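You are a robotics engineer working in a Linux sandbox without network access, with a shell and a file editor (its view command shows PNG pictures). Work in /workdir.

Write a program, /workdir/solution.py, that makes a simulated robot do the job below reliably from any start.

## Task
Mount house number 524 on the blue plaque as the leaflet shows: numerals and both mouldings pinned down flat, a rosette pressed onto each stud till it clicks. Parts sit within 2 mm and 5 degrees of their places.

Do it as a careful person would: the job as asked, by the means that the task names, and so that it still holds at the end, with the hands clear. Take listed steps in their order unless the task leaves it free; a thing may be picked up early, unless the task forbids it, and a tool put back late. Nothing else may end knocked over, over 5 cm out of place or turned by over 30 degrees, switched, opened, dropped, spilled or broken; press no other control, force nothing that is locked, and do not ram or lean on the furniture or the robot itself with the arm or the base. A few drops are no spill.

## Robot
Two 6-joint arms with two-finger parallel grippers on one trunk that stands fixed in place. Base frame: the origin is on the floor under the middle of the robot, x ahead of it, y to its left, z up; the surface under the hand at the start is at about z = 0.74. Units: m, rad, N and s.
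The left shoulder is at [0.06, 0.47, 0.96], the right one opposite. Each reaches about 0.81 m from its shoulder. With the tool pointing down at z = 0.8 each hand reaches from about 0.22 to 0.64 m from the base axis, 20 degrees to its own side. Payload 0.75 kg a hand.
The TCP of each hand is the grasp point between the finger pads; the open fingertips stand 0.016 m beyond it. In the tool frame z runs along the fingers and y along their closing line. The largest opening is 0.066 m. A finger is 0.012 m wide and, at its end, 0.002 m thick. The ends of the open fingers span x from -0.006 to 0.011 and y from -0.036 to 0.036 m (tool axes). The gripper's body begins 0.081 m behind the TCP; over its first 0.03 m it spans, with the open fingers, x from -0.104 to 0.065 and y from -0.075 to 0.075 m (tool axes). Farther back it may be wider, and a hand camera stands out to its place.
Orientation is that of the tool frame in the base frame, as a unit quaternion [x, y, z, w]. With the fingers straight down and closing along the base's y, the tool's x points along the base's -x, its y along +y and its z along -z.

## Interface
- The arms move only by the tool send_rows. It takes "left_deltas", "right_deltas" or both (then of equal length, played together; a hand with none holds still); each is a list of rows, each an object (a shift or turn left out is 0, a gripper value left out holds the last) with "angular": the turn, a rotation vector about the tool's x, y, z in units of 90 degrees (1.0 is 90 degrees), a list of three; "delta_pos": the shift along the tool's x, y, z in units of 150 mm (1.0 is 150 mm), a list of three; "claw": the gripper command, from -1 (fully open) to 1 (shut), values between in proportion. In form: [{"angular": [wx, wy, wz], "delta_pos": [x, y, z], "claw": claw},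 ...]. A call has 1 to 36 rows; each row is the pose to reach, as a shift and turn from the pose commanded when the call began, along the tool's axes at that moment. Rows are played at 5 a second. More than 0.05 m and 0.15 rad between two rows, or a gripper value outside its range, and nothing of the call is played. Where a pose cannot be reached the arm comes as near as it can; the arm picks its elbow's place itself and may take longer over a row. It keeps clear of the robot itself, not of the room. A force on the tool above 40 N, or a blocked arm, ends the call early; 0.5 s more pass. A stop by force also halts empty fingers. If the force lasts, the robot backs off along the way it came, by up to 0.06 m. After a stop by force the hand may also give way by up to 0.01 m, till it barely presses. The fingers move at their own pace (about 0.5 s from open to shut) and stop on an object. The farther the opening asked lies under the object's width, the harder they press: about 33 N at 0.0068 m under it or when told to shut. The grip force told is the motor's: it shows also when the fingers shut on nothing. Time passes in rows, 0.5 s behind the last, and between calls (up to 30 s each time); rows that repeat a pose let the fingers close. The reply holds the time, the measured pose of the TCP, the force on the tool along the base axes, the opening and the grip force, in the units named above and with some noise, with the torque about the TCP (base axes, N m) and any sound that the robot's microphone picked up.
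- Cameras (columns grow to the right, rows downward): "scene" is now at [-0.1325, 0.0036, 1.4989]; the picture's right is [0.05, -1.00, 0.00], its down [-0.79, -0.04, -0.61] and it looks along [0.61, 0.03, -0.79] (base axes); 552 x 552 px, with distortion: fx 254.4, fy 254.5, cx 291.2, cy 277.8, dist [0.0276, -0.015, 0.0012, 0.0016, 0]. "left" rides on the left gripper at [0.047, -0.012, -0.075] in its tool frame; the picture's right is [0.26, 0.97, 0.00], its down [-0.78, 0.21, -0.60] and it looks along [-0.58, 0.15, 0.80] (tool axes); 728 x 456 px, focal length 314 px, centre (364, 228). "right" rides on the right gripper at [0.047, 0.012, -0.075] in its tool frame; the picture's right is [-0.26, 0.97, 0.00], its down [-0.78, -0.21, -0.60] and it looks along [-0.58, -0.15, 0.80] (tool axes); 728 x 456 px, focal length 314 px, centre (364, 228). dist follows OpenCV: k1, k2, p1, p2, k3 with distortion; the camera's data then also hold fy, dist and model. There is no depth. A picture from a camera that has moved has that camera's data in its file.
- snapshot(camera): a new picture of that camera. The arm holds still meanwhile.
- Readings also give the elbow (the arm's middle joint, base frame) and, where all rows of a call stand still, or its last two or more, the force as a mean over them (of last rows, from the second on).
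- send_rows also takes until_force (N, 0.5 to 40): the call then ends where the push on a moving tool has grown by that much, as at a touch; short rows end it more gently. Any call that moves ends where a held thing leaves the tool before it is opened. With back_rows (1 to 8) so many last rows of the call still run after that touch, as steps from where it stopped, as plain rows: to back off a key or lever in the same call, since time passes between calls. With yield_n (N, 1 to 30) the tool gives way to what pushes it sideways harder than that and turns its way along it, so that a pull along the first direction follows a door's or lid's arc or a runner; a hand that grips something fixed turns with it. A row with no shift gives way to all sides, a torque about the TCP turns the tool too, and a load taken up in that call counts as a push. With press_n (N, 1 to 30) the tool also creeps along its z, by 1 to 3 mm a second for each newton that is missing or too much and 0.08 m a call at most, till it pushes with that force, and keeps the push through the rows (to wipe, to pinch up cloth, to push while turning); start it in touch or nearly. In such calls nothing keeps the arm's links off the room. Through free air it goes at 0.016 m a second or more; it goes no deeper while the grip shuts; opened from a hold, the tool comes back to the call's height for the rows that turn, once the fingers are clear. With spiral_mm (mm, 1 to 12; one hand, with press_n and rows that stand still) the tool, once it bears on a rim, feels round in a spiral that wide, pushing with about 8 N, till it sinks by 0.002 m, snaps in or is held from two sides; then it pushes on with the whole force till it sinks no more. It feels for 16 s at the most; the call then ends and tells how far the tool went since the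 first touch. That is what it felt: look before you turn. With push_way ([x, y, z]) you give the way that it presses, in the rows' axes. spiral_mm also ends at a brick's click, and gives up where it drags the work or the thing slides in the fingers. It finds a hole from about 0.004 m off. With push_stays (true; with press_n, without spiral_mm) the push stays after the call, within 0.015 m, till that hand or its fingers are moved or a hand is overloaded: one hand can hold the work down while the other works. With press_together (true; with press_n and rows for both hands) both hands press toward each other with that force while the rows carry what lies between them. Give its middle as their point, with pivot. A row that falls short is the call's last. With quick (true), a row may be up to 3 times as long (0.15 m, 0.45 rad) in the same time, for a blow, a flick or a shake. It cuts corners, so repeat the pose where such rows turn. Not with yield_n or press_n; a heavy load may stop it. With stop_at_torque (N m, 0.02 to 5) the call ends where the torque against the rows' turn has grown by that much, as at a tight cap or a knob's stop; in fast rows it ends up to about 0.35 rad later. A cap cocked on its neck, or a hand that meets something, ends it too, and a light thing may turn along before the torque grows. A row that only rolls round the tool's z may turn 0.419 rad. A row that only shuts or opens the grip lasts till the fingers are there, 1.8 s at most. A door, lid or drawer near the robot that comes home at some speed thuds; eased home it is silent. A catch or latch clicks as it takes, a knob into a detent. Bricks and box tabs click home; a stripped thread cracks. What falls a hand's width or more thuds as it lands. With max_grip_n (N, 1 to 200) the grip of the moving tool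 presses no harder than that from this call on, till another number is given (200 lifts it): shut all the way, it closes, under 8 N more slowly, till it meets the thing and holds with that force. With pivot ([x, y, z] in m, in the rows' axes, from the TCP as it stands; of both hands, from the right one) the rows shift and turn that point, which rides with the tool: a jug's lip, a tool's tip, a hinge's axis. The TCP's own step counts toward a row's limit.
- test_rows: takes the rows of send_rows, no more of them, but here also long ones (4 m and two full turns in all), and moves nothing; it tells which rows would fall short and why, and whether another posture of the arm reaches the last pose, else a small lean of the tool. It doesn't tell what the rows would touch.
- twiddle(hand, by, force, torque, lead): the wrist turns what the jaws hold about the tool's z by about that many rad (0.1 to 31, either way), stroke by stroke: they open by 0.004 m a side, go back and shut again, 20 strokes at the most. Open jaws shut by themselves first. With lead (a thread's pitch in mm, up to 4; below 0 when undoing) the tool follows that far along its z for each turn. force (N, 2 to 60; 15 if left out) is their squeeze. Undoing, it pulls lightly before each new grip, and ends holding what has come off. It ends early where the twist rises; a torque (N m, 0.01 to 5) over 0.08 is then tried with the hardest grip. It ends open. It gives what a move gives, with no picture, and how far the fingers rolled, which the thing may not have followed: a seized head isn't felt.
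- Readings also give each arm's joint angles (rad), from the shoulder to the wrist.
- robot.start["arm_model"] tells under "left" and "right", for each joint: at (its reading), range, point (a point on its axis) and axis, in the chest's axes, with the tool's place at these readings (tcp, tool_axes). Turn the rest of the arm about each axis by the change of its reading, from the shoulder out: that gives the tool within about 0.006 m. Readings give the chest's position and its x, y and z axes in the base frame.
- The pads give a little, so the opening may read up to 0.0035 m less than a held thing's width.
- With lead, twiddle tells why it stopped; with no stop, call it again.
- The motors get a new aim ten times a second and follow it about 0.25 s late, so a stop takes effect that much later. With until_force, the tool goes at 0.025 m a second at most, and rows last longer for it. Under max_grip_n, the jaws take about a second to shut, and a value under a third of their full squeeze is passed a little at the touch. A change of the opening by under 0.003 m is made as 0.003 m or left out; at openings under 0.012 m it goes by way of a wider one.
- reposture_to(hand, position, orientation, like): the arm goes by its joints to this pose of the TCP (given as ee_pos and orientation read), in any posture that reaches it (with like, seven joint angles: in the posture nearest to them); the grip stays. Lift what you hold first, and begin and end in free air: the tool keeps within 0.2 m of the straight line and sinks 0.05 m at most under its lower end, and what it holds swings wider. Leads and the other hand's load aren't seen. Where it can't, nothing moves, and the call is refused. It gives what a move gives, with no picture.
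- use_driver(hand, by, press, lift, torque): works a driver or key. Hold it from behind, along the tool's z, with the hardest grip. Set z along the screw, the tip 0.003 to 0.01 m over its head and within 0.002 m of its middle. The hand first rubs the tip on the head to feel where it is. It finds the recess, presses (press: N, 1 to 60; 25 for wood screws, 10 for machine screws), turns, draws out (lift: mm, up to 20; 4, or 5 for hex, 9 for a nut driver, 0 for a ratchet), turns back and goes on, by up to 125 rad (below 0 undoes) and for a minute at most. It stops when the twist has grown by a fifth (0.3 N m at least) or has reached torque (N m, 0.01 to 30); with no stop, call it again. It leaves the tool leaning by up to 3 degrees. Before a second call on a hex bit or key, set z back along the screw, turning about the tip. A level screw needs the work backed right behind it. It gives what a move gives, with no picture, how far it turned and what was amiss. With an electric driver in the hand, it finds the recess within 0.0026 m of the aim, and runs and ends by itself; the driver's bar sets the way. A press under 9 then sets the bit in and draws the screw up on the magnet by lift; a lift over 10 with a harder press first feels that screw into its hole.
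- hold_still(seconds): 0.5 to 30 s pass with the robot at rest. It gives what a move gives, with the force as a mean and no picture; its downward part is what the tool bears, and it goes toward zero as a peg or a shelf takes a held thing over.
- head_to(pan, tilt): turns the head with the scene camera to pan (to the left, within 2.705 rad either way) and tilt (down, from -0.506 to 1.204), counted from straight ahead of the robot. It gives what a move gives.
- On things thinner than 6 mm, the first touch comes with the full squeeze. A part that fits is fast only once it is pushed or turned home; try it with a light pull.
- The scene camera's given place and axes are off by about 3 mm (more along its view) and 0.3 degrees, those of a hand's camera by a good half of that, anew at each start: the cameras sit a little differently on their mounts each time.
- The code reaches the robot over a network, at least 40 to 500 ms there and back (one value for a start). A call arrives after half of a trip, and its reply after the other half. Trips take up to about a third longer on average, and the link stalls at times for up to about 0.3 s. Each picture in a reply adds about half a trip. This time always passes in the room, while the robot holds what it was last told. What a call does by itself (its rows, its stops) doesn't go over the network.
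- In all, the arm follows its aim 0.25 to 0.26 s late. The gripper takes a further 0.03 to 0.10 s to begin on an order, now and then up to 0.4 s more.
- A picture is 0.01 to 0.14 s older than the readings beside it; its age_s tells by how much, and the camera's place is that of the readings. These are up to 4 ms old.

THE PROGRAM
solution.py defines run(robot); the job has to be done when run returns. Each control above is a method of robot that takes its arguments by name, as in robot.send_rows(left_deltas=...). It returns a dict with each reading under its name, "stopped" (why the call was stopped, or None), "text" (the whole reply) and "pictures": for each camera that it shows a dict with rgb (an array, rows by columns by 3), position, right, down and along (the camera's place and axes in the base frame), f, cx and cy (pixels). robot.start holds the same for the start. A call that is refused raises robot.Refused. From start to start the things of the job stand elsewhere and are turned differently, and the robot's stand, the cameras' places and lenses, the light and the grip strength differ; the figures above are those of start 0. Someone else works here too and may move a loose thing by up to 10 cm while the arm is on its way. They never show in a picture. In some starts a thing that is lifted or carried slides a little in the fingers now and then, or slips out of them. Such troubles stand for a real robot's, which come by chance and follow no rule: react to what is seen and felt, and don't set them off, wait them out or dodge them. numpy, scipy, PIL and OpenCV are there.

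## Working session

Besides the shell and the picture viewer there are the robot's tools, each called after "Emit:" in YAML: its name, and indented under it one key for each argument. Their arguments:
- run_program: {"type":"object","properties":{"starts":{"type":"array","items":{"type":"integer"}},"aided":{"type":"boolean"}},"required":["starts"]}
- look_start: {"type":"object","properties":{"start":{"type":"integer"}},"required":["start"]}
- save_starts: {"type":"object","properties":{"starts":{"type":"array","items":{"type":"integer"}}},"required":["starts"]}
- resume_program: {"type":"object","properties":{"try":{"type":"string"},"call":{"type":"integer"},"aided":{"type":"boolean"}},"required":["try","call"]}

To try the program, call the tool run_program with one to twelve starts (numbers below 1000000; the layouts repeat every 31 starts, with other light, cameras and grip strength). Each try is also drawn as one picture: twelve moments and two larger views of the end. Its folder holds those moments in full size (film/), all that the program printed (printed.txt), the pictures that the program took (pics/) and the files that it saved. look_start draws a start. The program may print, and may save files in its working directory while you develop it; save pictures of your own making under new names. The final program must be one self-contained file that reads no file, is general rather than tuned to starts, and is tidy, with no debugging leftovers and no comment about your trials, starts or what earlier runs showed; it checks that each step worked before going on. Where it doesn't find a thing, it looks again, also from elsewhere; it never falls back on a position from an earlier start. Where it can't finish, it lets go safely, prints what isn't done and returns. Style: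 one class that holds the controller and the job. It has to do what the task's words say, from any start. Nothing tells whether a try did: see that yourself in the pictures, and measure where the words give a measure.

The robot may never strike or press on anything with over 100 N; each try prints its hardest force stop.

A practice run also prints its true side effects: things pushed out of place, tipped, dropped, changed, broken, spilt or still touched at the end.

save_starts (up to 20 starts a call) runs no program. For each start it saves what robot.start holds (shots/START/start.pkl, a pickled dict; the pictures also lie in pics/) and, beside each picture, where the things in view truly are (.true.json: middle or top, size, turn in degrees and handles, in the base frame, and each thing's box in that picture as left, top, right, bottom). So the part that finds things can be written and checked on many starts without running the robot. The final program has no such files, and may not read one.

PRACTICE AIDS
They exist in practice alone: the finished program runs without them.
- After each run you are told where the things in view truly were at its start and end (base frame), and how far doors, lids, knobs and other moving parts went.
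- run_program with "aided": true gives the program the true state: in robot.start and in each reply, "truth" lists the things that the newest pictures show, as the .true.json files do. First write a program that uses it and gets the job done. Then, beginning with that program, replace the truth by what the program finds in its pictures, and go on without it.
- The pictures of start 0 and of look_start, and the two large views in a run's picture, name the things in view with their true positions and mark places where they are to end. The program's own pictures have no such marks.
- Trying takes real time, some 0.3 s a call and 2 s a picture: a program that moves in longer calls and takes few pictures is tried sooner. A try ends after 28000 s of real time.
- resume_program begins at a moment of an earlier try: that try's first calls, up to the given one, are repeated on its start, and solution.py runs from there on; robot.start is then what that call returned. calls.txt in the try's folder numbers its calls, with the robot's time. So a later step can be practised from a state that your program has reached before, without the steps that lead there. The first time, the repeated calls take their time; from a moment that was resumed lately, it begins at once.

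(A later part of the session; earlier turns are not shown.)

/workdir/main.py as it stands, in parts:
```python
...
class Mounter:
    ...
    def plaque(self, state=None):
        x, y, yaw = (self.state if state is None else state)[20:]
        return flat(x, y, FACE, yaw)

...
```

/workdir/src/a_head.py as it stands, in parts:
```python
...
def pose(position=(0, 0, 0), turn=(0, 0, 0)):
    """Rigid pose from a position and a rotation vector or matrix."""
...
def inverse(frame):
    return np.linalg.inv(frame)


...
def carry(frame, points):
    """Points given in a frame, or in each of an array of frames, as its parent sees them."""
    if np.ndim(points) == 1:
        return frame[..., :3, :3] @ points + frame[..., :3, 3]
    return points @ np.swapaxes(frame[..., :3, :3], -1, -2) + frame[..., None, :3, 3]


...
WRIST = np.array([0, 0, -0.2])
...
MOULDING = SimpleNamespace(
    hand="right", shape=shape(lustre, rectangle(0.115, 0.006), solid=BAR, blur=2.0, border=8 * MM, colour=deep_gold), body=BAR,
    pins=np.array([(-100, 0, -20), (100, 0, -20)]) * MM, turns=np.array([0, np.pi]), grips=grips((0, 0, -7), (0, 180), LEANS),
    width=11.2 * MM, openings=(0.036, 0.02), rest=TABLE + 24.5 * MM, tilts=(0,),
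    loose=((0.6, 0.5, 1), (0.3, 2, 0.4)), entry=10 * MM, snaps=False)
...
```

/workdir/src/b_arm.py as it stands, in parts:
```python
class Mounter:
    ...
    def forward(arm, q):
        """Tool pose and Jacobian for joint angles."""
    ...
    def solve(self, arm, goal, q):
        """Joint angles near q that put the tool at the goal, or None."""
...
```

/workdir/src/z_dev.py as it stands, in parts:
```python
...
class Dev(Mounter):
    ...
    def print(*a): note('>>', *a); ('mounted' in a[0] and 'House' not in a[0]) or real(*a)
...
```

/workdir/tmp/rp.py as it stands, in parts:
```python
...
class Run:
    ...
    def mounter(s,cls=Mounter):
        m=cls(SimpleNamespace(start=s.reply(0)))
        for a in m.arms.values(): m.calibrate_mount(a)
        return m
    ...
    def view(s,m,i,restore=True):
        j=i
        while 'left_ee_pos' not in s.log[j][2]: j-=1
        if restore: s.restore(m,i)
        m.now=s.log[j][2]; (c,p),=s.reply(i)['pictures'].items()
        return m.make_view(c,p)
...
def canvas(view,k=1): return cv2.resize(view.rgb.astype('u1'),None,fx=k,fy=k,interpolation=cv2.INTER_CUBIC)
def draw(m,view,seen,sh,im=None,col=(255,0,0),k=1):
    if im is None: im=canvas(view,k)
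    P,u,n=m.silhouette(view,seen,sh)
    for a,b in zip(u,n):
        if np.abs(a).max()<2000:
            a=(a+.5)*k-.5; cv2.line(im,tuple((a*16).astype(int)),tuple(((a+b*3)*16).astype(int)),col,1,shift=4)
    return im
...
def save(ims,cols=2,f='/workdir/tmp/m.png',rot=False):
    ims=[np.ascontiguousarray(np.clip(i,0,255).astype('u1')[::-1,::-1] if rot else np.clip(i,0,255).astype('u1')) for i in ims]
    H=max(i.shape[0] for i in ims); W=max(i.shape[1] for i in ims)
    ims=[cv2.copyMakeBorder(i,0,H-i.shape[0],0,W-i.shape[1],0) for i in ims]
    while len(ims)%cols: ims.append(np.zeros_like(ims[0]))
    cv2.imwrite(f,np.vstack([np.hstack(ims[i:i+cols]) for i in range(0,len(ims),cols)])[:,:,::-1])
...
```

Emit:
run_program:
  starts: [3,4,5,7,11,26]

```text
start 3: the program ran to its end; ended at 622 s after 350 calls; force stops 0; side effects: none; picture: runs/026_start3/film.png
truly, at the start (base frame, m): blue house plaque middle [0.521, 0.086, 0.752], turned -90.0 degrees; numeral five middle [0.622, 0.357, 0.755], turned -84.0 degrees; numeral two middle [0.508, 0.381, 0.755], turned -84.0 degrees; numeral four middle [0.605, 0.512, 0.755], turned -84.0 degrees; gold moulding middle [0.577, -0.225, 0.755], turned 5.0 degrees; gold moulding middle [0.582, -0.28, 0.755], turned 5.0 degrees; gold rosette middle [0.503, -0.363, 0.75], turned 95.0 degrees; gold rosette middle [0.56, -0.358, 0.75], turned 95.0 degrees; gold rosette middle [0.618, -0.352, 0.75], turned 95.0 degrees; gold rosette middle [0.676, -0.346, 0.75], turned 95.0 degrees; trim tray middle [0.584, -0.295, 0.747], turned -85.0 degrees
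truly, at the end (base frame, m): blue house plaque middle [0.365, -0.076, 0.752], turned -116.0 degrees; numeral five middle [0.386, -0.008, 0.76], turned -116.0 degrees; numeral two middle [0.355, -0.071, 0.76], turned -116.0 degrees; numeral four middle [0.324, -0.134, 0.76], turned -116.0 degrees; gold moulding middle [0.309, -0.049, 0.76], turned 64.0 degrees; gold moulding middle [0.401, -0.094, 0.76], turned 64.0 degrees; gold rosette middle [0.457, 0.035, 0.765], turned 168.0 degrees; gold rosette middle [0.335, -0.217, 0.765], turned 107.0 degrees; gold rosette middle [0.61, -0.293, 0.75], turned 80.0 degrees; gold rosette middle [0.375, 0.075, 0.765], turned 160.0 degrees; trim tray middle [0.583, -0.296, 0.747], turned -84.0 degrees; numeral three middle [0.499, 0.465, 0.755], turned -84.0 degrees; orange t-shirt middle [0.497, -0.54, 0.775], its own corners (two of the hem, then the upper outer ends) [[0.416, -0.535, 0.742], [0.492, -0.517, 0.741], [0.513, -0.638, 0.741], [0.436, -0.467, 0.743]], the middle of its top edge [0.589, -0.593, 0.742], 17% lying open; numeral tray middle [0.558, 0.429, 0.747], turned -84.0 degrees; numeral seven middle [0.613, 0.435, 0.755], turned -84.0 degrees
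Traceback (most recent call last):
  File "solution.py", line 1505, in run
    try: m.work()
         ~~~~~~^^
  File "solution.py", line 1420, in work
    step.done = self.mount(step)
                ~~~~~~~~~~^^^^^^
  File "solution.py", line 1465, in mount
    m.cur = m.steps.index(step); note('=====', step.name, 't', m.now['t']); return super().mount(step)
                                                                                   ~~~~~~~~~~~~~^^^^^^
  File "solution.py", line 1378, in mount
    self.fetch(arm, step)
    ~~~~~~~~~~^^^^^^^^^^^
  File "solution.py", line 1343, in fetch
    stroke = self.plan_stroke(step, self.levelled(found.frame))
  File "solution.py", line 979, in plan_stroke
    whence, arms, studs, shifts, plaques, cost = self.strokes(plaques, clearance)
                                                 ~~~~~~~~~~~~^^^^^^^^^^^^^^^^^^^^
  File "solution.py", line 947, in strokes
    cost += (np.maximum(margin - clearance(carry(outcome, RIM)).min(1), 0) / 0.012) ** 2
                                 ~~~~~~~~~^^^^^^^^^^^^^^^^^^^^^
  File "solution.py", line 913, in <lambda>
    return lambda points: self.sample(distance, (points[..., :2] - corner) / cell)
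                          ~~~~~~~~~~~^^^^^^^^^^^^^^^^^^^^^^^^^^^^^^^^^^^^^^^^^^^^^
  File "solution.py", line 545, in sample
    return cv2.remap(image, pixels[..., 0], pixels[..., 1], cv2.INTER_LINEAR)
           ~~~~~~~~~^^^^^^^^^^^^^^^^^^^^^^^^^^^^^^^^^^^^^^^^^^^^^^^^^^^^^^^^^
cv2.error: OpenCV(4.12.0) /io/opencv/modules/imgproc/src/imgwarp.cpp:1703: error: (-215:Assertion failed) !_map1.empty() in function 'remap'

start 4: the program ran to its end; ended at 977 s after 585 calls; force stops 0; side effects: none; picture: runs/026_start4/film.png
truly, at the start (base frame, m): blue house plaque middle [0.54, -0.002, 0.752], turned 166.0 degrees; numeral five middle [0.657, 0.277, 0.755], turned -72.0 degrees; numeral two middle [0.541, 0.278, 0.755], turned -72.0 degrees; numeral four middle [0.609, 0.426, 0.755], turned -72.0 degrees; gold moulding middle [0.59, -0.278, 0.755], turned 10.0 degrees; gold moulding middle [0.6, -0.332, 0.755], turned 10.0 degrees; gold rosette middle [0.527, -0.421, 0.75], turned 100.0 degrees; gold rosette middle [0.584, -0.411, 0.75], turned 100.0 degrees; gold rosette middle [0.641, -0.401, 0.75], turned 100.0 degrees; gold rosette middle [0.698, -0.39, 0.75], turned 100.0 degrees; trim tray middle [0.602, -0.347, 0.747], turned -80.0 degrees; orange t-shirt middle [0.547, -0.64, 0.775], its own corners (two of the hem, then the upper outer ends) [[0.466, -0.635, 0.742], [0.542, -0.617, 0.741], [0.563, -0.738, 0.741], [0.486, -0.567, 0.743]], the middle of its top edge [0.639, -0.693, 0.742], 17% lying open; numeral three middle [0.515, 0.357, 0.755], turned -72.0 degrees
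truly, at the end (base frame, m): blue house plaque middle [0.389, -0.136, 0.752], turned 176.0 degrees; numeral five middle [0.46, -0.13, 0.76], turned 176.0 degrees; numeral two middle [0.39, -0.124, 0.76], turned 176.0 degrees; numeral four middle [0.32, -0.119, 0.76], turned 176.0 degrees; gold moulding middle [0.394, -0.073, 0.76], turned -4.0 degrees; gold moulding middle [0.386, -0.175, 0.76], turned -5.0 degrees; gold rosette middle [0.526, -0.181, 0.765], turned 136.0 degrees; gold rosette middle [0.247, -0.159, 0.765], turned 134.0 degrees; gold rosette middle [0.697, -0.393, 0.75], turned 100.0 degrees; orange t-shirt middle [0.547, -0.64, 0.775], its own corners (two of the hem, then the upper outer ends) [[0.466, -0.635, 0.742], [0.542, -0.617, 0.741], [0.563, -0.738, 0.741], [0.486, -0.567, 0.743]], the middle of its top edge [0.639, -0.693, 0.742], 17% lying open; numeral three middle [0.515, 0.357, 0.755], turned -72.0 degrees; numeral tray middle [0.58, 0.334, 0.747], turned -72.0 degrees; numeral seven middle [0.633, 0.352, 0.755], turned -72.0 degrees; trim tray middle [0.602, -0.347, 0.747], turned -80.0 degrees
numeral 4: the part cannot be made out in the fingers; trying again
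upper moulding: not seated; trying again
upper moulding: not seated; trying again
upper moulding: not seated; trying again
upper moulding: not seated; trying again
upper moulding: not seated; trying again
lower right rosette: a row was out of reach; trying again
lower right rosette: a row was out of reach; trying again
lower right rosette: a row was out of reach; trying again
lower right rosette: a row was out of reach; trying again
lower right rosette: a row was out of reach; trying again
lower right rosette: a row was out of reach; trying again
lower right rosette: a row was out of reach; trying again
lower right rosette: a row was out of reach; trying again
lower right rosette: a row was out of reach; trying again
Not done: lower right rosette

start 5: the program ran to its end; ended at 589 s after 332 calls; force stops 0; side effects: none; picture: runs/026_start5/film.png
truly, at the start (base frame, m): blue house plaque middle [0.489, -0.048, 0.752], turned 176.0 degrees; numeral five middle [0.651, 0.271, 0.755], turned -80.0 degrees; numeral two middle [0.536, 0.288, 0.755], turned -80.0 degrees; gold moulding middle [0.577, -0.3, 0.755], turned 13.0 degrees; gold moulding middle [0.589, -0.354, 0.755], turned 13.0 degrees; gold rosette middle [0.521, -0.446, 0.75], turned 103.0 degrees; gold rosette middle [0.578, -0.433, 0.75], turned 103.0 degrees; gold rosette middle [0.634, -0.421, 0.75], turned 103.0 degrees; gold rosette middle [0.691, -0.408, 0.75], turned 103.0 degrees; trim tray middle [0.593, -0.369, 0.747], turned -77.0 degrees; orange t-shirt middle [0.547, -0.64, 0.775], its own corners (two of the hem, then the upper outer ends) [[0.466, -0.635, 0.742], [0.542, -0.617, 0.741], [0.563, -0.738, 0.741], [0.486, -0.567, 0.743]], the middle of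 its top edge [0.639, -0.693, 0.742], 17% lying open; numeral three middle [0.522, 0.37, 0.755], turned -80.0 degrees
truly, at the end (base frame, m): blue house plaque middle [0.404, -0.112, 0.752], turned 163.0 degrees; numeral five middle [0.474, -0.121, 0.76], turned 163.0 degrees; numeral two middle [0.407, -0.101, 0.76], turned 163.0 degrees; numeral four middle [0.341, -0.08, 0.76], turned 163.0 degrees; gold moulding middle [0.422, -0.052, 0.76], turned -17.0 degrees; gold moulding middle [0.392, -0.149, 0.76], turned -17.0 degrees; gold rosette middle [0.26, -0.104, 0.765], turned 153.0 degrees; gold rosette middle [0.528, -0.186, 0.765], turned 125.0 degrees; gold rosette middle [0.287, -0.016, 0.765], turned -145.0 degrees; orange t-shirt middle [0.547, -0.64, 0.775], its own corners (two of the hem, then the upper outer ends) [[0.466, -0.635, 0.742], [0.542, -0.617, 0.741], [0.563, -0.738, 0.741], [0.486, -0.567, 0.743]], the middle of its top edge [0.639, -0.693, 0.742], 17% lying open; numeral three middle [0.522, 0.37, 0.755], turned -80.0 degrees; numeral tray middle [0.584, 0.339, 0.747], turned -80.0 degrees; trim tray middle [0.593, -0.369, 0.747], turned -77.0 degrees; numeral seven middle [0.638, 0.348, 0.755], turned -80.0 degrees
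House number 524 is mounted.

start 7: the program ran to its end; ended at 482 s after 300 calls; force stops 0; side effects: none; picture: runs/026_start7/film.png
truly, at the start (base frame, m): blue house plaque middle [0.468, 0.045, 0.752], turned -156.0 degrees; numeral five middle [0.578, 0.324, 0.755], turned -106.0 degrees; numeral two middle [0.482, 0.389, 0.755], turned -106.0 degrees; numeral four middle [0.622, 0.473, 0.755], turned -106.0 degrees; gold moulding middle [0.517, -0.234, 0.755], turned 9.0 degrees; gold moulding middle [0.526, -0.289, 0.755], turned 9.0 degrees; gold rosette middle [0.452, -0.377, 0.75], turned 99.0 degrees; gold rosette middle [0.509, -0.367, 0.75], turned 99.0 degrees; gold rosette middle [0.567, -0.358, 0.75], turned 99.0 degrees; gold rosette middle [0.624, -0.349, 0.75], turned 99.0 degrees; trim tray middle [0.528, -0.303, 0.747], turned -81.0 degrees; orange t-shirt middle [0.497, -0.59, 0.775], its own corners (two of the hem, then the upper outer ends) [[0.416, -0.585, 0.742], [0.492, -0.567, 0.741], [0.513, -0.688, 0.741], [0.436, -0.517, 0.743]], the middle of its top edge [0.589, -0.643, 0.742], 17% lying open
truly, at the end (base frame, m): blue house plaque middle [0.407, -0.098, 0.752], turned -144.0 degrees; numeral five middle [0.457, -0.047, 0.76], turned -144.0 degrees; numeral two middle [0.4, -0.088, 0.76], turned -144.0 degrees; numeral four middle [0.344, -0.13, 0.76], turned -144.0 degrees; gold moulding middle [0.37, -0.047, 0.76], turned 36.0 degrees; gold moulding middle [0.431, -0.129, 0.76], turned 36.0 degrees; gold rosette middle [0.54, -0.043, 0.765], turned -124.0 degrees; gold rosette middle [0.486, 0.032, 0.765], turned 56.0 degrees; gold rosette middle [0.314, -0.208, 0.765], turned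 113.0 degrees; gold rosette middle [0.26, -0.134, 0.765], turned 19.0 degrees; orange t-shirt middle [0.497, -0.59, 0.775], its own corners (two of the hem, then the upper outer ends) [[0.416, -0.585, 0.742], [0.492, -0.567, 0.741], [0.513, -0.688, 0.741], [0.436, -0.517, 0.743]], the middle of its top edge [0.589, -0.643, 0.742], 17% lying open; numeral three middle [0.506, 0.469, 0.755], turned -106.0 degrees; numeral tray middle [0.547, 0.414, 0.747], turned -106.0 degrees; numeral seven middle [0.6, 0.399, 0.755], turned -106.0 degrees; trim tray middle [0.528, -0.303, 0.747], turned -81.0 degrees
House number 524 is mounted.

start 11: the program ran to its end; ended at 649 s after 360 calls; force stops 0; side effects: none; picture: runs/026_start11/film.png
truly, at the start (base frame, m): blue house plaque middle [0.444, 0.066, 0.752], turned 11.0 degrees; numeral five middle [0.587, 0.373, 0.755], turned -98.0 degrees; numeral two middle [0.483, 0.424, 0.755], turned -98.0 degrees; numeral four middle [0.609, 0.527, 0.755], turned -98.0 degrees; gold moulding middle [0.561, -0.218, 0.755], turned 9.0 degrees; gold moulding middle [0.569, -0.272, 0.755], turned 9.0 degrees; gold rosette middle [0.494, -0.359, 0.75], turned 99.0 degrees; gold rosette middle [0.552, -0.351, 0.75], turned 99.0 degrees; gold rosette middle [0.609, -0.342, 0.75], turned 99.0 degrees; gold rosette middle [0.666, -0.333, 0.75], turned 99.0 degrees; trim tray middle [0.571, -0.287, 0.747], turned -81.0 degrees
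truly, at the end (base frame, m): blue house plaque middle [0.298, -0.054, 0.752], turned 80.0 degrees; numeral five middle [0.298, -0.125, 0.76], turned 80.0 degrees; numeral two middle [0.31, -0.056, 0.76], turned 80.0 degrees; numeral four middle [0.322, 0.012, 0.76], turned 80.0 degrees; gold moulding middle [0.36, -0.065, 0.76], turned 80.0 degrees; gold moulding middle [0.26, -0.048, 0.76], turned 80.0 degrees; gold rosette middle [0.24, -0.186, 0.765], turned -174.0 degrees; gold rosette middle [0.331, -0.202, 0.765], turned 127.0 degrees; gold rosette middle [0.289, 0.089, 0.765], turned 158.0 degrees; gold rosette middle [0.379, 0.074, 0.765], turned 149.0 degrees; orange t-shirt middle [0.497, -0.54, 0.775], its own corners (two of the hem, then the upper outer ends) [[0.417, -0.535, 0.742], [0.492, -0.517, 0.741], [0.514, -0.638, 0.741], [0.436, -0.467, 0.743]], the middle of its top edge [0.589, -0.592, 0.742], 17% lying open; numeral three middle [0.495, 0.507, 0.755], turned -98.0 degrees; numeral tray middle [0.543, 0.458, 0.747], turned -98.0 degrees; numeral seven middle [0.598, 0.45, 0.755], turned -98.0 degrees; trim tray middle [0.572, -0.288, 0.747], turned -81.0 degrees
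upper right rosette: stopped in row 7 (left hand): the held thing left the tool; the commanded pose is now the measured one; trying again
House number 524 is mounted.

start 26: the program ran to its end; ended at 138 s after 88 calls; force stops 0; side effects: none; picture: runs/026_start26/film.png
truly, at the start (base frame, m): blue house plaque middle [0.493, 0.089, 0.752], turned -161.0 degrees; numeral five middle [0.641, 0.354, 0.755], turned -66.0 degrees; numeral two middle [0.525, 0.342, 0.755], turned -66.0 degrees; numeral four middle [0.576, 0.497, 0.755], turned -66.0 degrees; gold moulding middle [0.619, -0.17, 0.755], turned 6.0 degrees; gold moulding middle [0.625, -0.224, 0.755], turned 6.0 degrees; gold rosette middle [0.546, -0.308, 0.75], turned 96.0 degrees; gold rosette middle [0.604, -0.302, 0.75], turned 96.0 degrees; gold rosette middle [0.719, -0.29, 0.75], turned 96.0 degrees; numeral three middle [0.491, 0.418, 0.755], turned -66.0 degrees; numeral tray middle [0.558, 0.403, 0.747], turned -66.0 degrees; numeral seven middle [0.608, 0.426, 0.755], turned -66.0 degrees; orange t-shirt middle [0.547, -0.49, 0.775], its own corners (two of the hem, then the upper outer ends) [[0.466, -0.485, 0.742], [0.542, -0.467, 0.741], [0.563, -0.588, 0.741], [0.486, -0.417, 0.743]], the middle of its top edge [0.639, -0.543, 0.742], 17% lying open
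truly, at the end (base frame, m): blue house plaque middle [0.493, 0.089, 0.752], turned -161.0 degrees; numeral five middle [0.555, 0.123, 0.76], turned -161.0 degrees; numeral two middle [0.525, 0.341, 0.755], turned -66.0 degrees; numeral four middle [0.576, 0.497, 0.755], turned -66.0 degrees; gold moulding middle [0.619, -0.17, 0.755], turned 6.0 degrees; gold moulding middle [0.625, -0.224, 0.755], turned 6.0 degrees; gold rosette middle [0.546, -0.308, 0.75], turned 96.0 degrees; gold rosette middle [0.604, -0.302, 0.75], turned 96.0 degrees; gold rosette middle [0.661, -0.296, 0.75], turned 96.0 degrees; gold rosette middle [0.719, -0.29, 0.75], turned 96.0 degrees; orange t-shirt middle [0.547, -0.49, 0.775], its own corners (two of the hem, then the upper outer ends) [[0.466, -0.485, 0.742], [0.542, -0.467, 0.741], [0.563, -0.588, 0.741], [0.486, -0.417, 0.743]], the middle of its top edge [0.639, -0.543, 0.742], 17% lying open; numeral three middle [0.491, 0.418, 0.755], turned -66.0 degrees; numeral tray middle [0.558, 0.403, 0.747], turned -66.0 degrees; numeral seven middle [0.608, 0.426, 0.755], turned -66.0 degrees; trim tray middle [0.627, -0.239, 0.747], turned -84.0 degrees
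numeral 2: the part cannot be made out in the fingers; trying again
numeral 2: the part cannot be made out in the fingers; trying again
numeral 2: the part cannot be made out in the fingers; trying again
numeral 2: the part cannot be made out in the fingers; trying again
numeral 2: the part cannot be made out in the fingers; trying again
numeral 2: the part cannot be made out in the fingers; trying again
numeral 2: the part cannot be made out in the fingers; trying again
numeral 2: the part cannot be made out in the fingers; trying again
numeral 2: the part cannot be made out in the fingers; trying again
Not done: numeral 2, numeral 4, upper moulding, lower moulding, upper left rosette, upper right rosette, lower left rosette, lower right rosette
```

```bash
cd /workdir; awk '/===== numeral 2/{f=1} f' runs/026_start26/notes.txt | cut -c1-150 | head -30; echo; awk '/===== numeral 4/{f=1} /===== lower moulding/{f=0} f' runs/026_start4/notes.txt | cut -c1-150 | grep -v "creep\|plaque r\|plaque l" | head -100
```

```text
  41 ===== numeral 2 t 76.7
  43   spot sup 0.88 n 180 sides [60 60 68 47] [520.9 346.1 765.8  -0.2   0.1 -65. ]
  43 grip lean 8 strain 0.18 0.17
  46   refine pick sup 0.95 n 193 sides [60 57 68 59] [521.5 347.4 765.7  -0.2  -0.1 -64.9] d [-0.9  1.  -0.1  0.  -0.2  0.1]
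  49   refine pick sup 0.98 n 178 sides [55 55 68 51] [521.5 347.2 766.1  -0.2  -0.1 -64.9] d [ 0.1 -0.   0.4  0.1 -0.  -0. ]
  53   load sup 0.77 [45 43 68 29] [-0.4 -0.3 -1.5  0.4 -0.   0.2] gap 0.0448
  55 >> numeral 2: the part cannot be made out in the fingers; trying again
  55 recover
  58 >> numeral 2: the part cannot be made out in the fingers; trying again
  58 recover
  61 >> numeral 2: the part cannot be made out in the fingers; trying again
  61 recover
  64 >> numeral 2: the part cannot be made out in the fingers; trying again
  64 recover
  67 >> numeral 2: the part cannot be made out in the fingers; trying again
  67 recover
  70 >> numeral 2: the part cannot be made out in the fingers; trying again
  70 recover
  73 >> numeral 2: the part cannot be made out in the fingers; trying again
  73 recover
  76 >> numeral 2: the part cannot be made out in the fingers; trying again
  76 recover
  79 >> numeral 2: the part cannot be made out in the fingers; trying again
  79 >> Stopped: the numeral 2 could not be mounted
  79 recover
  83     creep err [-0.5 -0.3 -0.7] F 3.8
  84     creep err [ 0.  -0.3  0. ] F 3.1
  88 recover
  88 >> Not done: numeral 2, numeral 4, upper moulding, lower moulding, upper left rosette, upper right rosette, lower left rosette, lower right roset

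  80 ===== numeral 4 t 143.5
  82   spot None
  84   spot sup 1.00 n 202 sides [71 70 29 32] [606.3 421.7 766.5  -0.5   0.3 -72.2]
  84 grip lean 0 strain 0.01 0.03
  87   refine pick sup 1.00 n 201 sides [71 70 29 31] [607.3 422.4 766.2  -0.6  -0.2 -72.2] d [-0.3  1.2 -0.2  0.2 -0.4  0. ]
  90   refine pick sup 1.00 n 202 sides [71 70 29 32] [607.2 422.3 766.   -0.6  -0.2 -72.3] d [ 0.1 -0.2 -0.3  0.   0.  -0.1]
  94 >> numeral 4: the part cannot be made out in the fingers; trying again
  94 recover
  97   load sup 0.72 [56 43 18  8] [-0.8 -0.2 -2.6  0.5  0.5  0.2] gap 0.0462
 100   load sup 0.99 [59 59 28 26] [-0.8 -0.2 -2.6  0.6  0.4  0.2] gap 0.0462
 104   load sup 0.99 [59 59 28 26] [-0.9 -0.2 -2.5  0.6  0.5  0.2] gap 0.0462
 109   refine judge sup 1.00 n 202 sides [71 70 29 32] [332.2 110.6 770.5   0.4  -0.3 167.6] d [-0.2  0.2  0.7 -0.2 -0.3  0. ]
 109 >> numeral 4: mounted
 109 ===== upper moulding t 188.0
 121   spot sup 0.97 n 325 sides [  8  12 159 146] [ 601.3 -325.3  765.7   -0.    -0.    10.4]
 121 drag left [ 0.14  -0.046] [ 0.085 -0.147] expect [ 505.2   -7.5 -175.2]
 135 grip lean 8 strain 0.16 0.72
 138   refine pick sup 0.98 n 330 sides [  8   8 157 159] [ 603.2 -326.1  766.2   -0.1   -0.1   10.4] d [ 1.7 -1.2  0.6 -0.1 -0.   0. ]
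 141   refine pick sup 0.79 n 178 sides [  0   0  73 105] [ 603.1 -326.3  766.5   -0.1   -0.    10.5] d [-0.1 -0.1  0.3  0.   0.   0.1]
 146   load sup 0.94 [ 6  0 17 96] [ 1.8  0.1  0.7 -0.  -0.3 -0.1] gap 0.0112
 148   load sup 0.12 [0 0 6 9] [-4.   0.2  1.1 -0.   1.3  0.2] gap 0.0112
 151   load sup 0.85 [ 7  0  5 99] [-4.   0.   0.7 -0.   1.4  0.3] gap 0.0112
 154     wiggle at [-0.4 -1.1  8.3 -0.1  0.1 -0.1] F 14.6
 156   load sup 0.96 [ 7  0 20 98] [-4.  -0.1  0.6 -0.   2.6  0.3] gap 0.0112
 156   standing sup 0.96 [ 7  0 19 95] [ 2.1  0.1 -1.3 -0.1  1.6  0.1]
 158   load sup 0.89 [ 6  0 19 86] [ 2.1  0.3 -1.6 -0.1  2.  -0.1] gap 0.0112
 161   load sup 0.96 [ 7  0 19 95] [ 2.1  0.2 -1.7 -0.1  1.9  0.1] gap 0.0112
 164     wiggle at [-3.  -2.   0.2 -0.5  0.6 -0.5] F 7.5
 167   load sup 0.81 [ 7  0  0 94] [ 2.1  0.1 -1.4 -0.1  1.8  0.1] gap 0.0112
 172   refine judge sup 0.91 n 294 sides [  9   1 154 130] [ 500.8  -65.8  766.5    1.2  -14.1 -179.1] d [-0.1  0.6 -3.3  9.   0.8  0.1]
 174   refine judge sup 0.84 n 268 sides [  9   4 155 100] [ 500.5  -65.2  767.5    0.8  -10.8 -179.4] d [-0.1  0.2 -2.3  6.9  0.5  0. ]
 174 >> upper moulding: not seated; trying again
 174 grip lean 16 strain 1.31 0.71
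 176   refine pick sup 0.98 n 328 sides [  8   8 160 154] [ 501.7  -65.4  768.1    0.3  -10.4 -179.6] d [-1.2  0.3  0.5 -0.2 -0.3 -0.1]
 179   refine pick sup 0.98 n 217 sides [  0   4 107 107] [ 501.9  -66.   767.9    0.3  -13.9 -179.4] d [-0.2  0.6 -0.3  2.2 -0.  -0. ]
 183   load sup 0.09 [ 0  0 11  0] [ 0.6  0.8 -2.1 -0.   1.3 -0. ] gap 0.0112
 185   load sup 0.12 [ 0  0  5 11] [ 0.6  0.8 -2.1 -0.   1.3 -0. ] gap 0.0112
 188   load sup 1.00 [ 0  6 96 25] [ 0.5  0.7 -2.8 -0.1  1.7  0.1] gap 0.0112
 192   load sup 1.00 [ 0  5 97 25] [ 0.7  0.5 -2.   0.   3.   0.2] gap 0.0112
 197   refine judge sup 0.90 n 295 sides [  9   1 154 131] [ 501.2  -66.4  766.5    1.3  -14.9 -179. ] d [-0.1  0.7 -3.3  9.5  0.8  0.1]
 199   refine judge sup 0.87 n 282 sides [ 10   4 154 115] [ 501.   -65.6  767.5    1.1  -11.5 -179.3] d [-0.1  0.3 -2.3  7.3  0.7  0.1]
 199 >> upper moulding: not seated; trying again
 199 grip lean 16 strain 1.36 0.72
 201   refine pick sup 0.97 n 325 sides [  7   8 157 155] [ 502.2  -65.7  768.     0.5  -11.4 -179.4] d [-1.2  0.2  0.5 -0.1 -0.4 -0.1]
 204   refine pick sup 0.98 n 215 sides [  0   4 106 106] [ 502.6  -66.3  767.6    0.7  -15.4 -179.2] d [-0.3  0.5 -0.5  2.6  0.1 -0.1]
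 209   load sup 0.88 [ 0  0 95 19] [ 0.8  0.7 -2.6 -0.1 15.3 -0.8] gap 0.0112
 211   load sup 0.10 [0 0 6 8] [ 0.9  0.7 -2.4 -0.1 15.1 -0.8] gap 0.0112
 214   load sup 0.98 [ 0  3 98 27] [ 0.8  0.7 -2.9 -0.1 15.5 -0.6] gap 0.0112
 218   load sup 0.07 [0 0 4 6] [ 0.5  0.5 -2.5  0.  16.4 -0.1] gap 0.0112
 223   refine judge sup 0.92 n 296 sides [  9   0 154 133] [495.6 -70.7 766.4  -0.5  16.  178.3] d [ 0.1  0.9 -3.4 10.3  0.4  0. ]
 225   refine judge sup 0.83 n 271 sides [  9   3 152 107] [495.4 -70.  767.9  -0.5  12.2 178.5] d [-0.1  0.5 -1.9  7.8  0.4 -0. ]
 225 >> upper moulding: not seated; trying again
 225 grip lean 16 strain 1.22 0.67
 227   refine pick sup 0.96 n 323 sides [  8   8 155 154] [496.5 -70.3 768.6  -0.2  11.8 178.5] d [-1.1  0.4  0.6 -0.2 -0.2 -0.1]
 230   refine pick sup 0.98 n 218 sides [  0   4 107 108] [497.  -70.1 767.7  -0.3  14.4 178.3] d [-0.5 -0.4 -0.8  1.7  0.1 -0. ]
 234   load sup 0.09 [ 0  0 12  0] [ 0.6  0.5 -3.1  0.1  4.3  0.5] gap 0.0112
 236   load sup 0.09 [0 0 7 4] [ 0.5  0.6 -3.2  0.1  4.2  0.5] gap 0.0112
 239   load sup 0.95 [ 0  0 96 25] [ 0.5  0.5 -3.4  0.1  4.3  0.5] gap 0.0112
 242     wiggle at [ 2.1  1.9  1.   0.3 -0.3 -0.5] F -3.1
 245   load sup 1.00 [ 0  5 97 25] [ 0.5  0.4 -3.4  0.1  4.9  0.4] gap 0.0112
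 250   refine judge sup 0.90 n 304 sides [  9   1 154 140] [495.1 -71.3 766.7  -0.9  16.3 178.5] d [ 0.1  0.7 -3.1 10.4  0.7  0.1]
 252   refine judge sup 0.86 n 291 sides [  9   8 154 120] [495.1 -70.8 768.   -1.1  12.1 178.7] d [-0.   0.3 -1.8  7.7  0.8  0. ]
 252 >> upper moulding: not seated; trying again
 252 grip lean 16 strain 1.18 0.67
 254   refine pick sup 0.96 n 324 sides [  7   8 157 154] [496.4 -70.9 768.3  -0.6  11.9 178.7] d [-1.3  0.1  0.2 -0.1 -0.3 -0. ]
 257   refine pick sup 0.97 n 216 sides [  0   4 107 106] [496.8 -70.9 767.6  -0.6  14.8 178.5] d [-0.4 -0.1 -0.6  1.9  0.   0. ]
 261   load sup 0.82 [ 0  0 87 18] [ 0.3  0.6 -2.7 -0.1  7.3 -0.7] gap 0.0112
 263   load sup 0.88 [ 0  4 83 26] [ 0.4  0.7 -2.7 -0.1  7.5 -0.6] gap 0.0112
 266   load sup 0.89 [ 0  4 86 25] [ 0.3  0.7 -3.2 -0.1  7.7 -0.6] gap 0.0112
 270   load sup 0.09 [0 0 4 8] [-0.1  0.5 -3.  -0.   8.7 -0. ] gap 0.0112
 275   refine judge sup 0.92 n 307 sides [  9   1 154 143] [494.9 -72.3 766.7  -0.8  17.2 178.1] d [ 0.1  1.  -3.1 11.   0.6 -0.1]
 277   refine judge sup 0.84 n 280 sides [  9   4 152 115] [494.9 -71.7 768.   -0.9  13.1 178.4] d [-0.1  0.5 -1.8  8.4  0.7 -0.1]
 277 >> upper moulding: not seated; trying again
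 277 grip lean 16 strain 1.25 0.66
 279   refine pick sup 0.96 n 322 sides [  6   8 158 152] [496.1 -72.2 768.2  -0.6  12.9 178.3] d [-1.2  0.4  0.2 -0.1 -0.2 -0.1]
 282   refine pick sup 0.97 n 217 sides [  0   4 107 107] [496.7 -71.6 767.   -0.7  15.1 178.3] d [-0.6 -0.7 -1.1  1.4  0.1  0.1]
 286   load sup 0.84 [ 0  0 89 20] [ 0.8  0.6 -1.7 -0.1  7.8 -0.7] gap 0.0112
 288   load sup 0.05 [0 0 4 2] [-1.  -0.   1.4  0.1 12.9  0.5] gap 0.0112
 291   load sup 0.11 [ 0  0  1 14] [-1.1 -0.1  0.9  0.1 12.2  0.7] gap 0.0112
 294     wiggle at [ 0.5  1.3  7.6  0.1  0.3 -0.1] F -0.1
 296   load sup 0.17 [ 0  0  3 20] [-0.9  0.5 -2.   0.1 13.6  0.1] gap 0.0112
 296   standing sup 1.00 [ 0  4 96 27] [ 3.7  0.3 -3.5 -0.1 12.5 -0.2]
 298   load sup 0.15 [ 0  0  5 15] [ 3.7  0.5 -3.3 -0.1 12.4 -0.3] gap 0.0112
 301   load sup 0.91 [ 0  4 85 26] [ 3.6  0.5 -3.7 -0.2 12.6 -0.3] gap 0.0112
 304     wiggle at [-0.3 -0.5  9.1 -0.1  0.2  0. ] F -0.5
 306   load sup 1.00 [ 0  4 96 26] [ 3.5  0.4 -4.2 -0.1 13.2 -0. ] gap 0.0112
 306   standing sup 1.00 [ 0  4 96 27] [ 4.1  0.3 -4.2 -0.2 13.  -0.1]
 308   load sup 0.15 [ 0  0  5 14] [ 4.2  0.5 -3.9 -0.2 13.  -0.1] gap 0.0112
 311   load sup 0.81 [ 0  4 73 26] [ 4.   0.5 -4.5 -0.2 13.2 -0.2] gap 0.0112
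 314     wiggle at [0.7 0.6 9.  0.2 0.3 0.1] F 0.3
 316   load sup 1.00 [ 0  4 95 27] [ 3.9  0.4 -4.9 -0.3 13.8 -0.2] gap 0.0112
 316   standing sup 1.00 [ 0  4 95 26] [ 3.9  0.3 -4.4 -0.3 13.6 -0.2]
 318   load sup 0.11 [0 0 5 9] [ 3.9  0.4 -4.2 -0.3 13.6 -0.2] gap 0.0112
 321   load sup 0.92 [ 0  4 85 27] [ 3.8  0.5 -4.6 -0.3 13.7 -0.3] gap 0.0112
 324     wiggle at [0.7 0.  9.  0.2 0.4 0.2] F 1.1
 326   load sup 1.00 [ 0  4 95 26] [ 3.8  0.4 -5.1 -0.3 14.1  0.2] gap 0.0112
 326   standing sup 1.00 [ 0  4 96 26] [ 3.8  0.3 -4.8 -0.3 14.   0.2]
 328   load sup 0.14 [ 0  0  7 11] [ 3.9  0.5 -4.6 -0.3 14.   0.2] gap 0.0112
 331   load sup 0.89 [ 0  4 83 27] [ 3.7  0.5 -5.  -0.3 14.3  0.2] gap 0.0112
 334     wiggle at [-2.5  0.   9.1  0.3  0.3  0.2] F 1.4
```

```bash
cd /workdir/tmp && cat > v1.py <<'EOF'
from rp import *
R=Run(26,26); m=R.mounter(); ims=[]
for i in (53,55):
    v=R.view(m,i); l=v.arm.load
    im=draw(m,v,inverse(v.arm.mount)@l.held,l.part.shape,k=1); ims.append(canvas(v)); ims.append(im)
R=Run(26,4); m=R.mounter()
for i in (94,172):
    v=R.view(m,i); l=v.arm.load
    if l: im=draw(m,v,inverse(v.arm.mount)@l.held,l.part.shape,k=1)
    else: im=draw(m,v,inverse(v.camera)@m.plaque()@m.steps[3].seat,MOULDING.shape)
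    ims.append(canvas(v)); ims.append(im)
save(ims,2)
EOF
python3 v1.py
```

```text
(no output)
```

View /workdir/tmp/m.png

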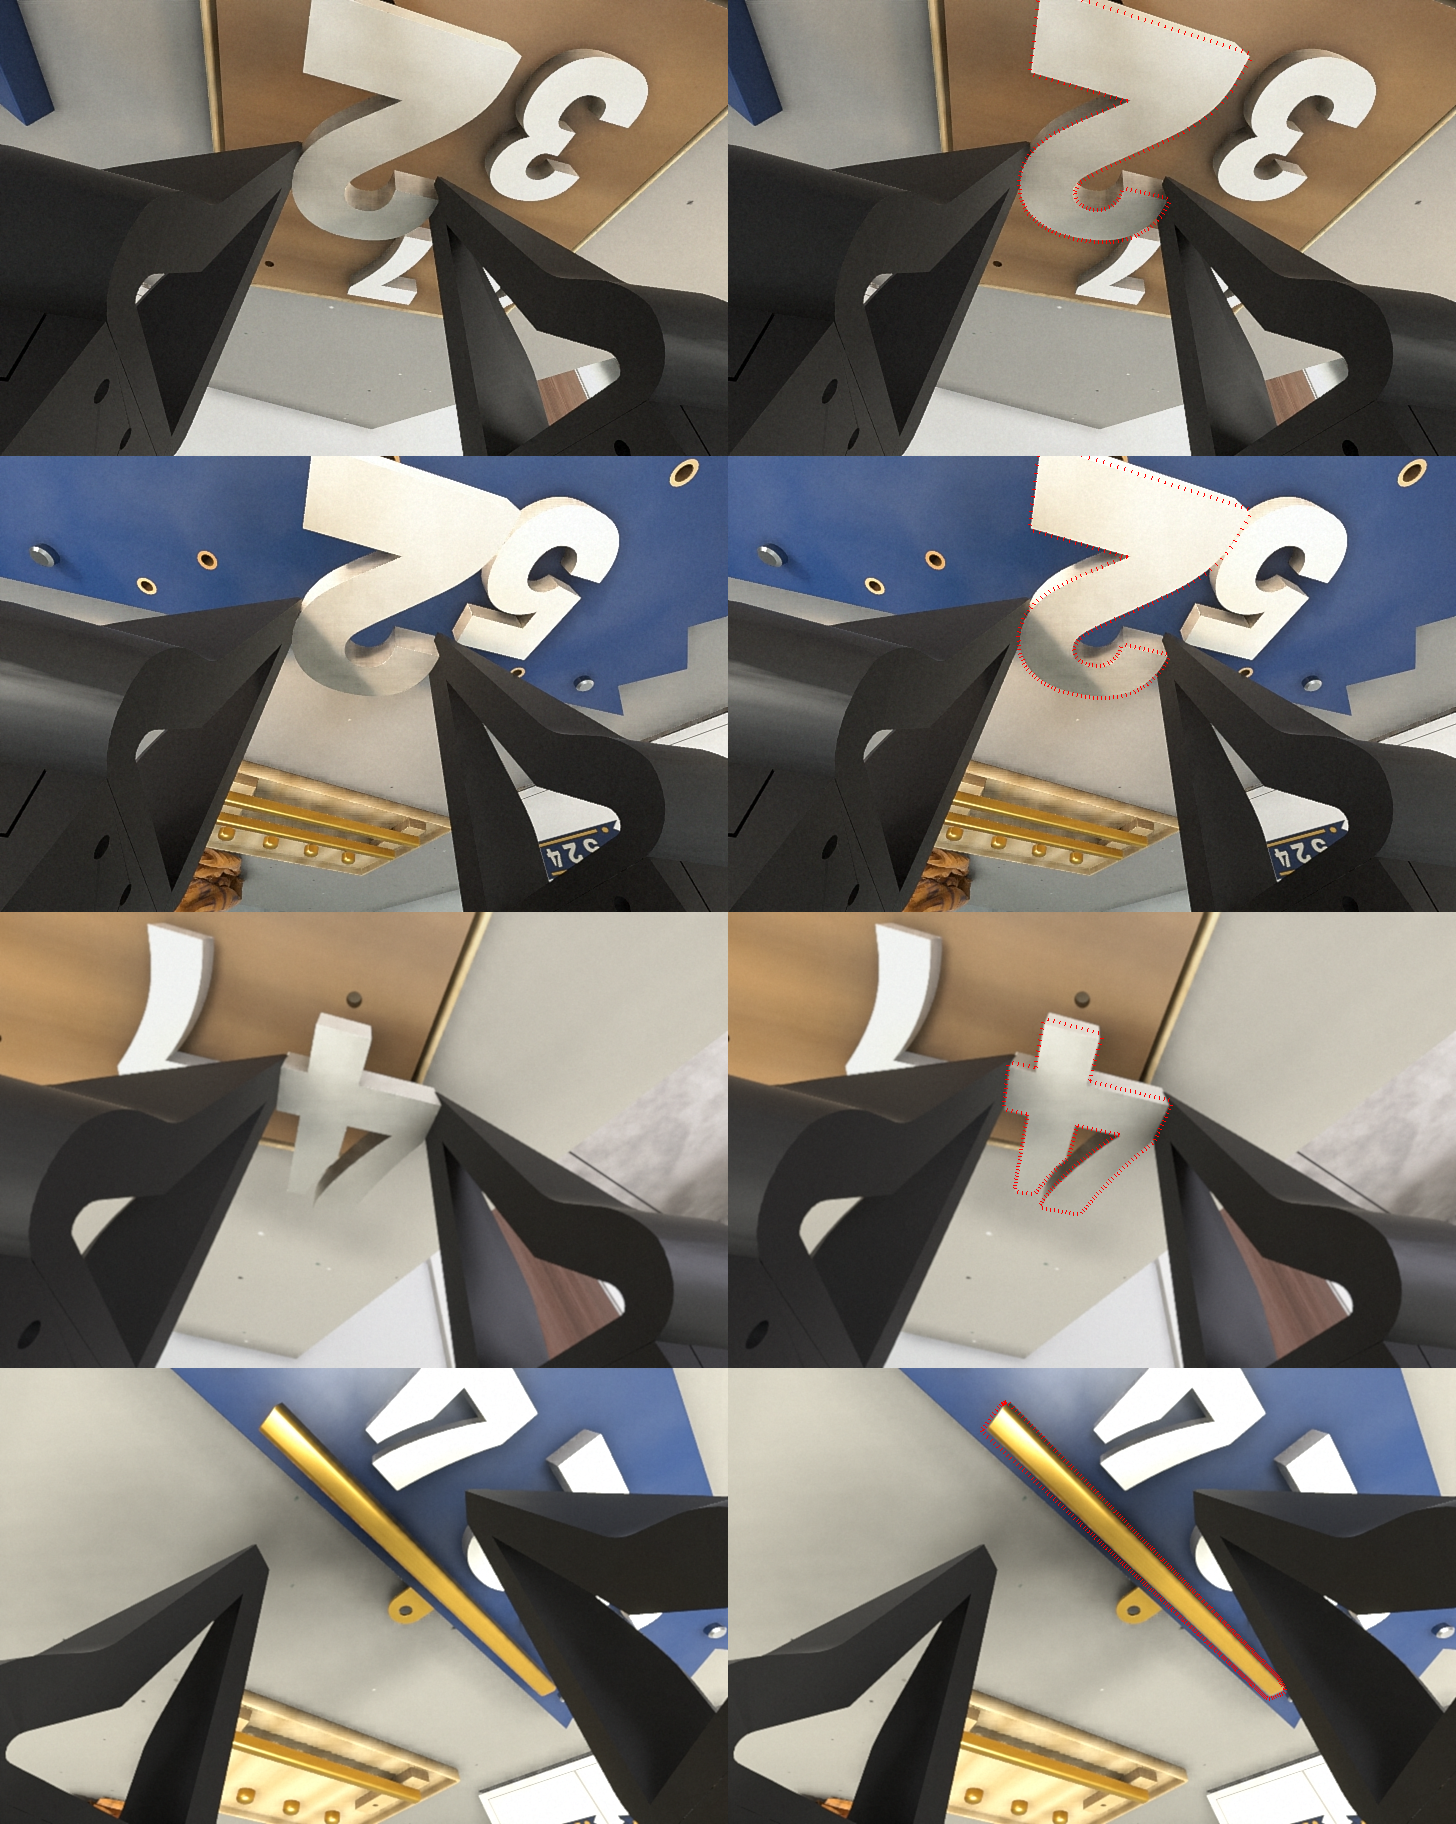

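```bash
cd /workdir && awk '/===== lower right rosette/{f=1} f' runs/026_start4/notes.txt | cut -c1-200 | head -14; awk '/===== upper right rosette/{f=1} /===== lower left/{f=0} f' runs/026_start11/notes.txt | cut -c1-150 | head -24;  cd tmp; cat > v2.py <<'EOF'
from rp import *
R=Run(26,4); m=R.mounter()
for i,e in enumerate(R.log):
    if 'out of reach' in e[2].get('text',''):
        print(i,e[0],e[2]['text'][:700]); print(R.log[i+1][3]['arms']['right']['command'], m.arms['right'].limits.T); 
        a=m.arms['right']; c0=e[3]['arms']['right']['command']; T0=m.forward(a,c0)[0]; q=c0
        for r in e[1]['right_deltas']:
            T=T0@pose(np.array(r['delta_pos'])*.15,np.array(r['angular'])*np.pi/2); q=m.solve(a,T,q); print(q.round(3),np.linalg.norm(carry(T,WRIST)-a.shoulder).round(4))
        print(e[3]['state'][10:20].round(3))
        break
EOF
python3 v2.py
```

```text
 510 ===== lower right rosette t 859.8
 512   spot sup 1.00 n 90 sides [21 24 33 34] [ 705.1 -383.8  754.8   -0.     0.     0. ]
 512 grip lean 32 strain 3.19 2.65
 515   refine pick sup 1.00 n 91 sides [25 24 33 35] [ 703.6 -383.8  757.9   -0.    -0.    -0. ] d [-1.4 -0.   3.1 -0.  -0.  -0. ]
 518   refine pick sup 1.00 n 89 sides [20 24 35 34] [ 704.  -383.9  757.6   -0.1   -0.    -0. ] d [ 0.3 -0.1 -0.3 -0.   0.  -0. ]
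 522   load sup 1.00 [16 24 18 16] [ 0.3  0.   0.6 -0.   1.   0. ] gap 0.0189
 524   load sup 0.17 [4 4 4 3] [ 0.5  0.2 -0.1 -0.  -0.2  0. ] gap 0.0189
 524   plaque r rings 0 sup 0.92 n 393 d [ 0.2  0.  -0.4 -0.   0.  -0. ] at [ 392.9 -120.   176.1]
 525 >> lower right rosette: a row was out of reach; trying again
 525 recover
 530   load sup 0.16 [4 5 3 5] [ 0.5  0.1 -0.1 -0.  -0.1  0. ] gap 0.0189
 530   plaque r rings 0 sup 0.94 n 394 d [ 0.2  0.2 -0.5 -0.  -0.  -0.1] at [ 392.7 -120.3  176. ]
 531 >> lower right rosette: a row was out of reach; trying again
 531 recover
 222 ===== upper right rosette t 394.2
 224   spot sup 0.98 n 88 sides [24 31 33 31] [ 551.9 -350.4  756.6   -0.    -0.    21.8]
 224 drag right [-0.14  -0.046] [ 0.035 -0.02 ] expect [443.1 -80.8  36.6]
 227   plaque r rings 0 sup 0.95 n 828 d [ 0.3 -0.3 -0.1 -0.  -0.   0. ] at [421.6 -71.1  30.2]
 229     creep err [-0.9 -1.1  1.2] F 7.7
 236   plaque r rings 0 sup 0.96 n 773 d [-0.8 -0.3 -0.4  0.1  0.1 -0.4] at [440.8 -75.2  34.6]
 236 drag left [0.14  0.046] [-0.199  0.115] expect [327.9   9.8  70.6]
 240   plaque l rings 0 sup 0.89 n 263 d [-0.9 -0.3 -0.1  0.1  0.  -0.2] at [440.5 -76.   34.5]
 242     creep err [ 2.1 -1.4  5.1] F 2.8
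 244 !! ['stopped in row 7 (left hand): the held thing left the tool; the commanded pose is now the measured one']
 244 >> upper right rosette: stopped in row 7 (left hand): the held thing left the tool; the commanded pose is now the measured one; trying again
 244 recover
 251   spot sup 1.00 n 90 sides [24 24 33 33] [ 609.9 -342.5  756.6   -0.    -0.    21.8]
 251 drag right [-0.14  -0.046] [ 0.01  -0.039] expect [418.9 -96.8  46. ]
 254   plaque r rings 0 sup 0.93 n 807 d [  8.4 -13.3  -0.2  -0.1   0.   -3.4] at [433.7 -67.9  38.2]
 256     creep err [-0.9 -0.1  1.6] F 12.7
 263   plaque r rings 0 sup 0.97 n 732 d [ 0.4  1.   0.3  0.1 -0.1  0.1] at [430.9 -92.2  41.7]
 263 drag left [0.14  0.046] [-0.222  0.06 ] expect [299.  -52.1  78.2]
 267   plaque l rings 0 sup 0.94 n 188 d [-0.1 -0.1  0.1  0.   0.  -0.1] at [431.  -92.8  41.6]
 269     creep err [ 1.2 -0.9  2.5] F 5.2
 277   plaque l rings 0 sup 0.89 n 774 d [ 0.7 -8.4 -0.9 -0.1 -0.2  2.3] at [309.2 -54.5  79.9]
 277 grip lean 8 strain 0.16 0.85
 281   refine pick sup 1.00 n 90 sides [24 24 33 33] [ 609.5 -343.1  757.1   -0.    -0.    21.9] d [-0.6 -0.4  0.5 -0.   0.   0. ]
 284   refine pick sup 0.99 n 89 sides [23 24 32 33] [ 609.3 -343.   757.8   -0.    -0.    21.8] d [-0.2  0.2  0.7  0.  -0.  -0.1]
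525 send_rows t: 886.2
left_ee_pos: [0.387, 0.5383, 0.9265]
left_orientation: [0.017, 1.0, 0.007, 0.001]
left_contact_force: [0.3, 0.0, -1.1]
left_ft_torque: [0.01, 0.06, 0.0]
left_finger_gap: 0.0661
left_grasp_force: 0.1
left_joint angles: [-0.197, 0.014, 0.0, 2.014, -0.016, 1.108, -0.227]
left_elbow: [0.1228, 0.4831, 1.259]
right_ee_pos: [0.2552, -0.0698, 0.8081]
right_orientation: [-0.011, 0.957, -0.036, 0.289]
right_contact_force: [0.0, 2.3, 3.2]
right_ft_torque: [-0.18, 0.0, -0.19]
right_finger_gap: 0.0189
right_grasp_force: 23.9
right_joint angles: [1.368, 0.55, 0.0, 1.799, -0.782, 0.902, 1.878]
right_elbow: [0.1019, -0.2669, 1.1849]
right hand out of reach, approached as far as the arm can: row 8 (
[ 1.36778222  0.55001961  1.79901822 -0.78244008  0.90242747  1.87788172] [[-3.05433 -1.81514  0.03491 -3.05433 -1.8326  -3.05433]
 [ 3.05433  1.22173  3.10669  3.05433  2.19911  3.05433]]
[ 1.372  0.501  1.784 -0.769  0.953  1.845] 0.4247
[ 1.37   0.509  1.792 -0.772  0.944  1.85 ] 0.423
[ 1.368  0.517  1.792 -0.774  0.935  1.855] 0.4229
[ 1.366  0.525  1.793 -0.777  0.926  1.86 ] 0.4227
[ 1.365  0.533  1.794 -0.779  0.918  1.864] 0.4226
[ 1.363  0.542  1.794 -0.782  0.909  1.869] 0.4225
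[ 1.362  0.55   1.794 -0.784  0.9    1.873] 0.4225
[ 1.36   0.558  1.794 -0.787  0.892  1.878] 0.4224
[ 1.36   0.558  1.794 -0.787  0.892  1.878] 0.4224
[ 0.002 -0.008  0.001  0.022 -0.029  0.085 -0.008  0.005  0.01   0.023]
```

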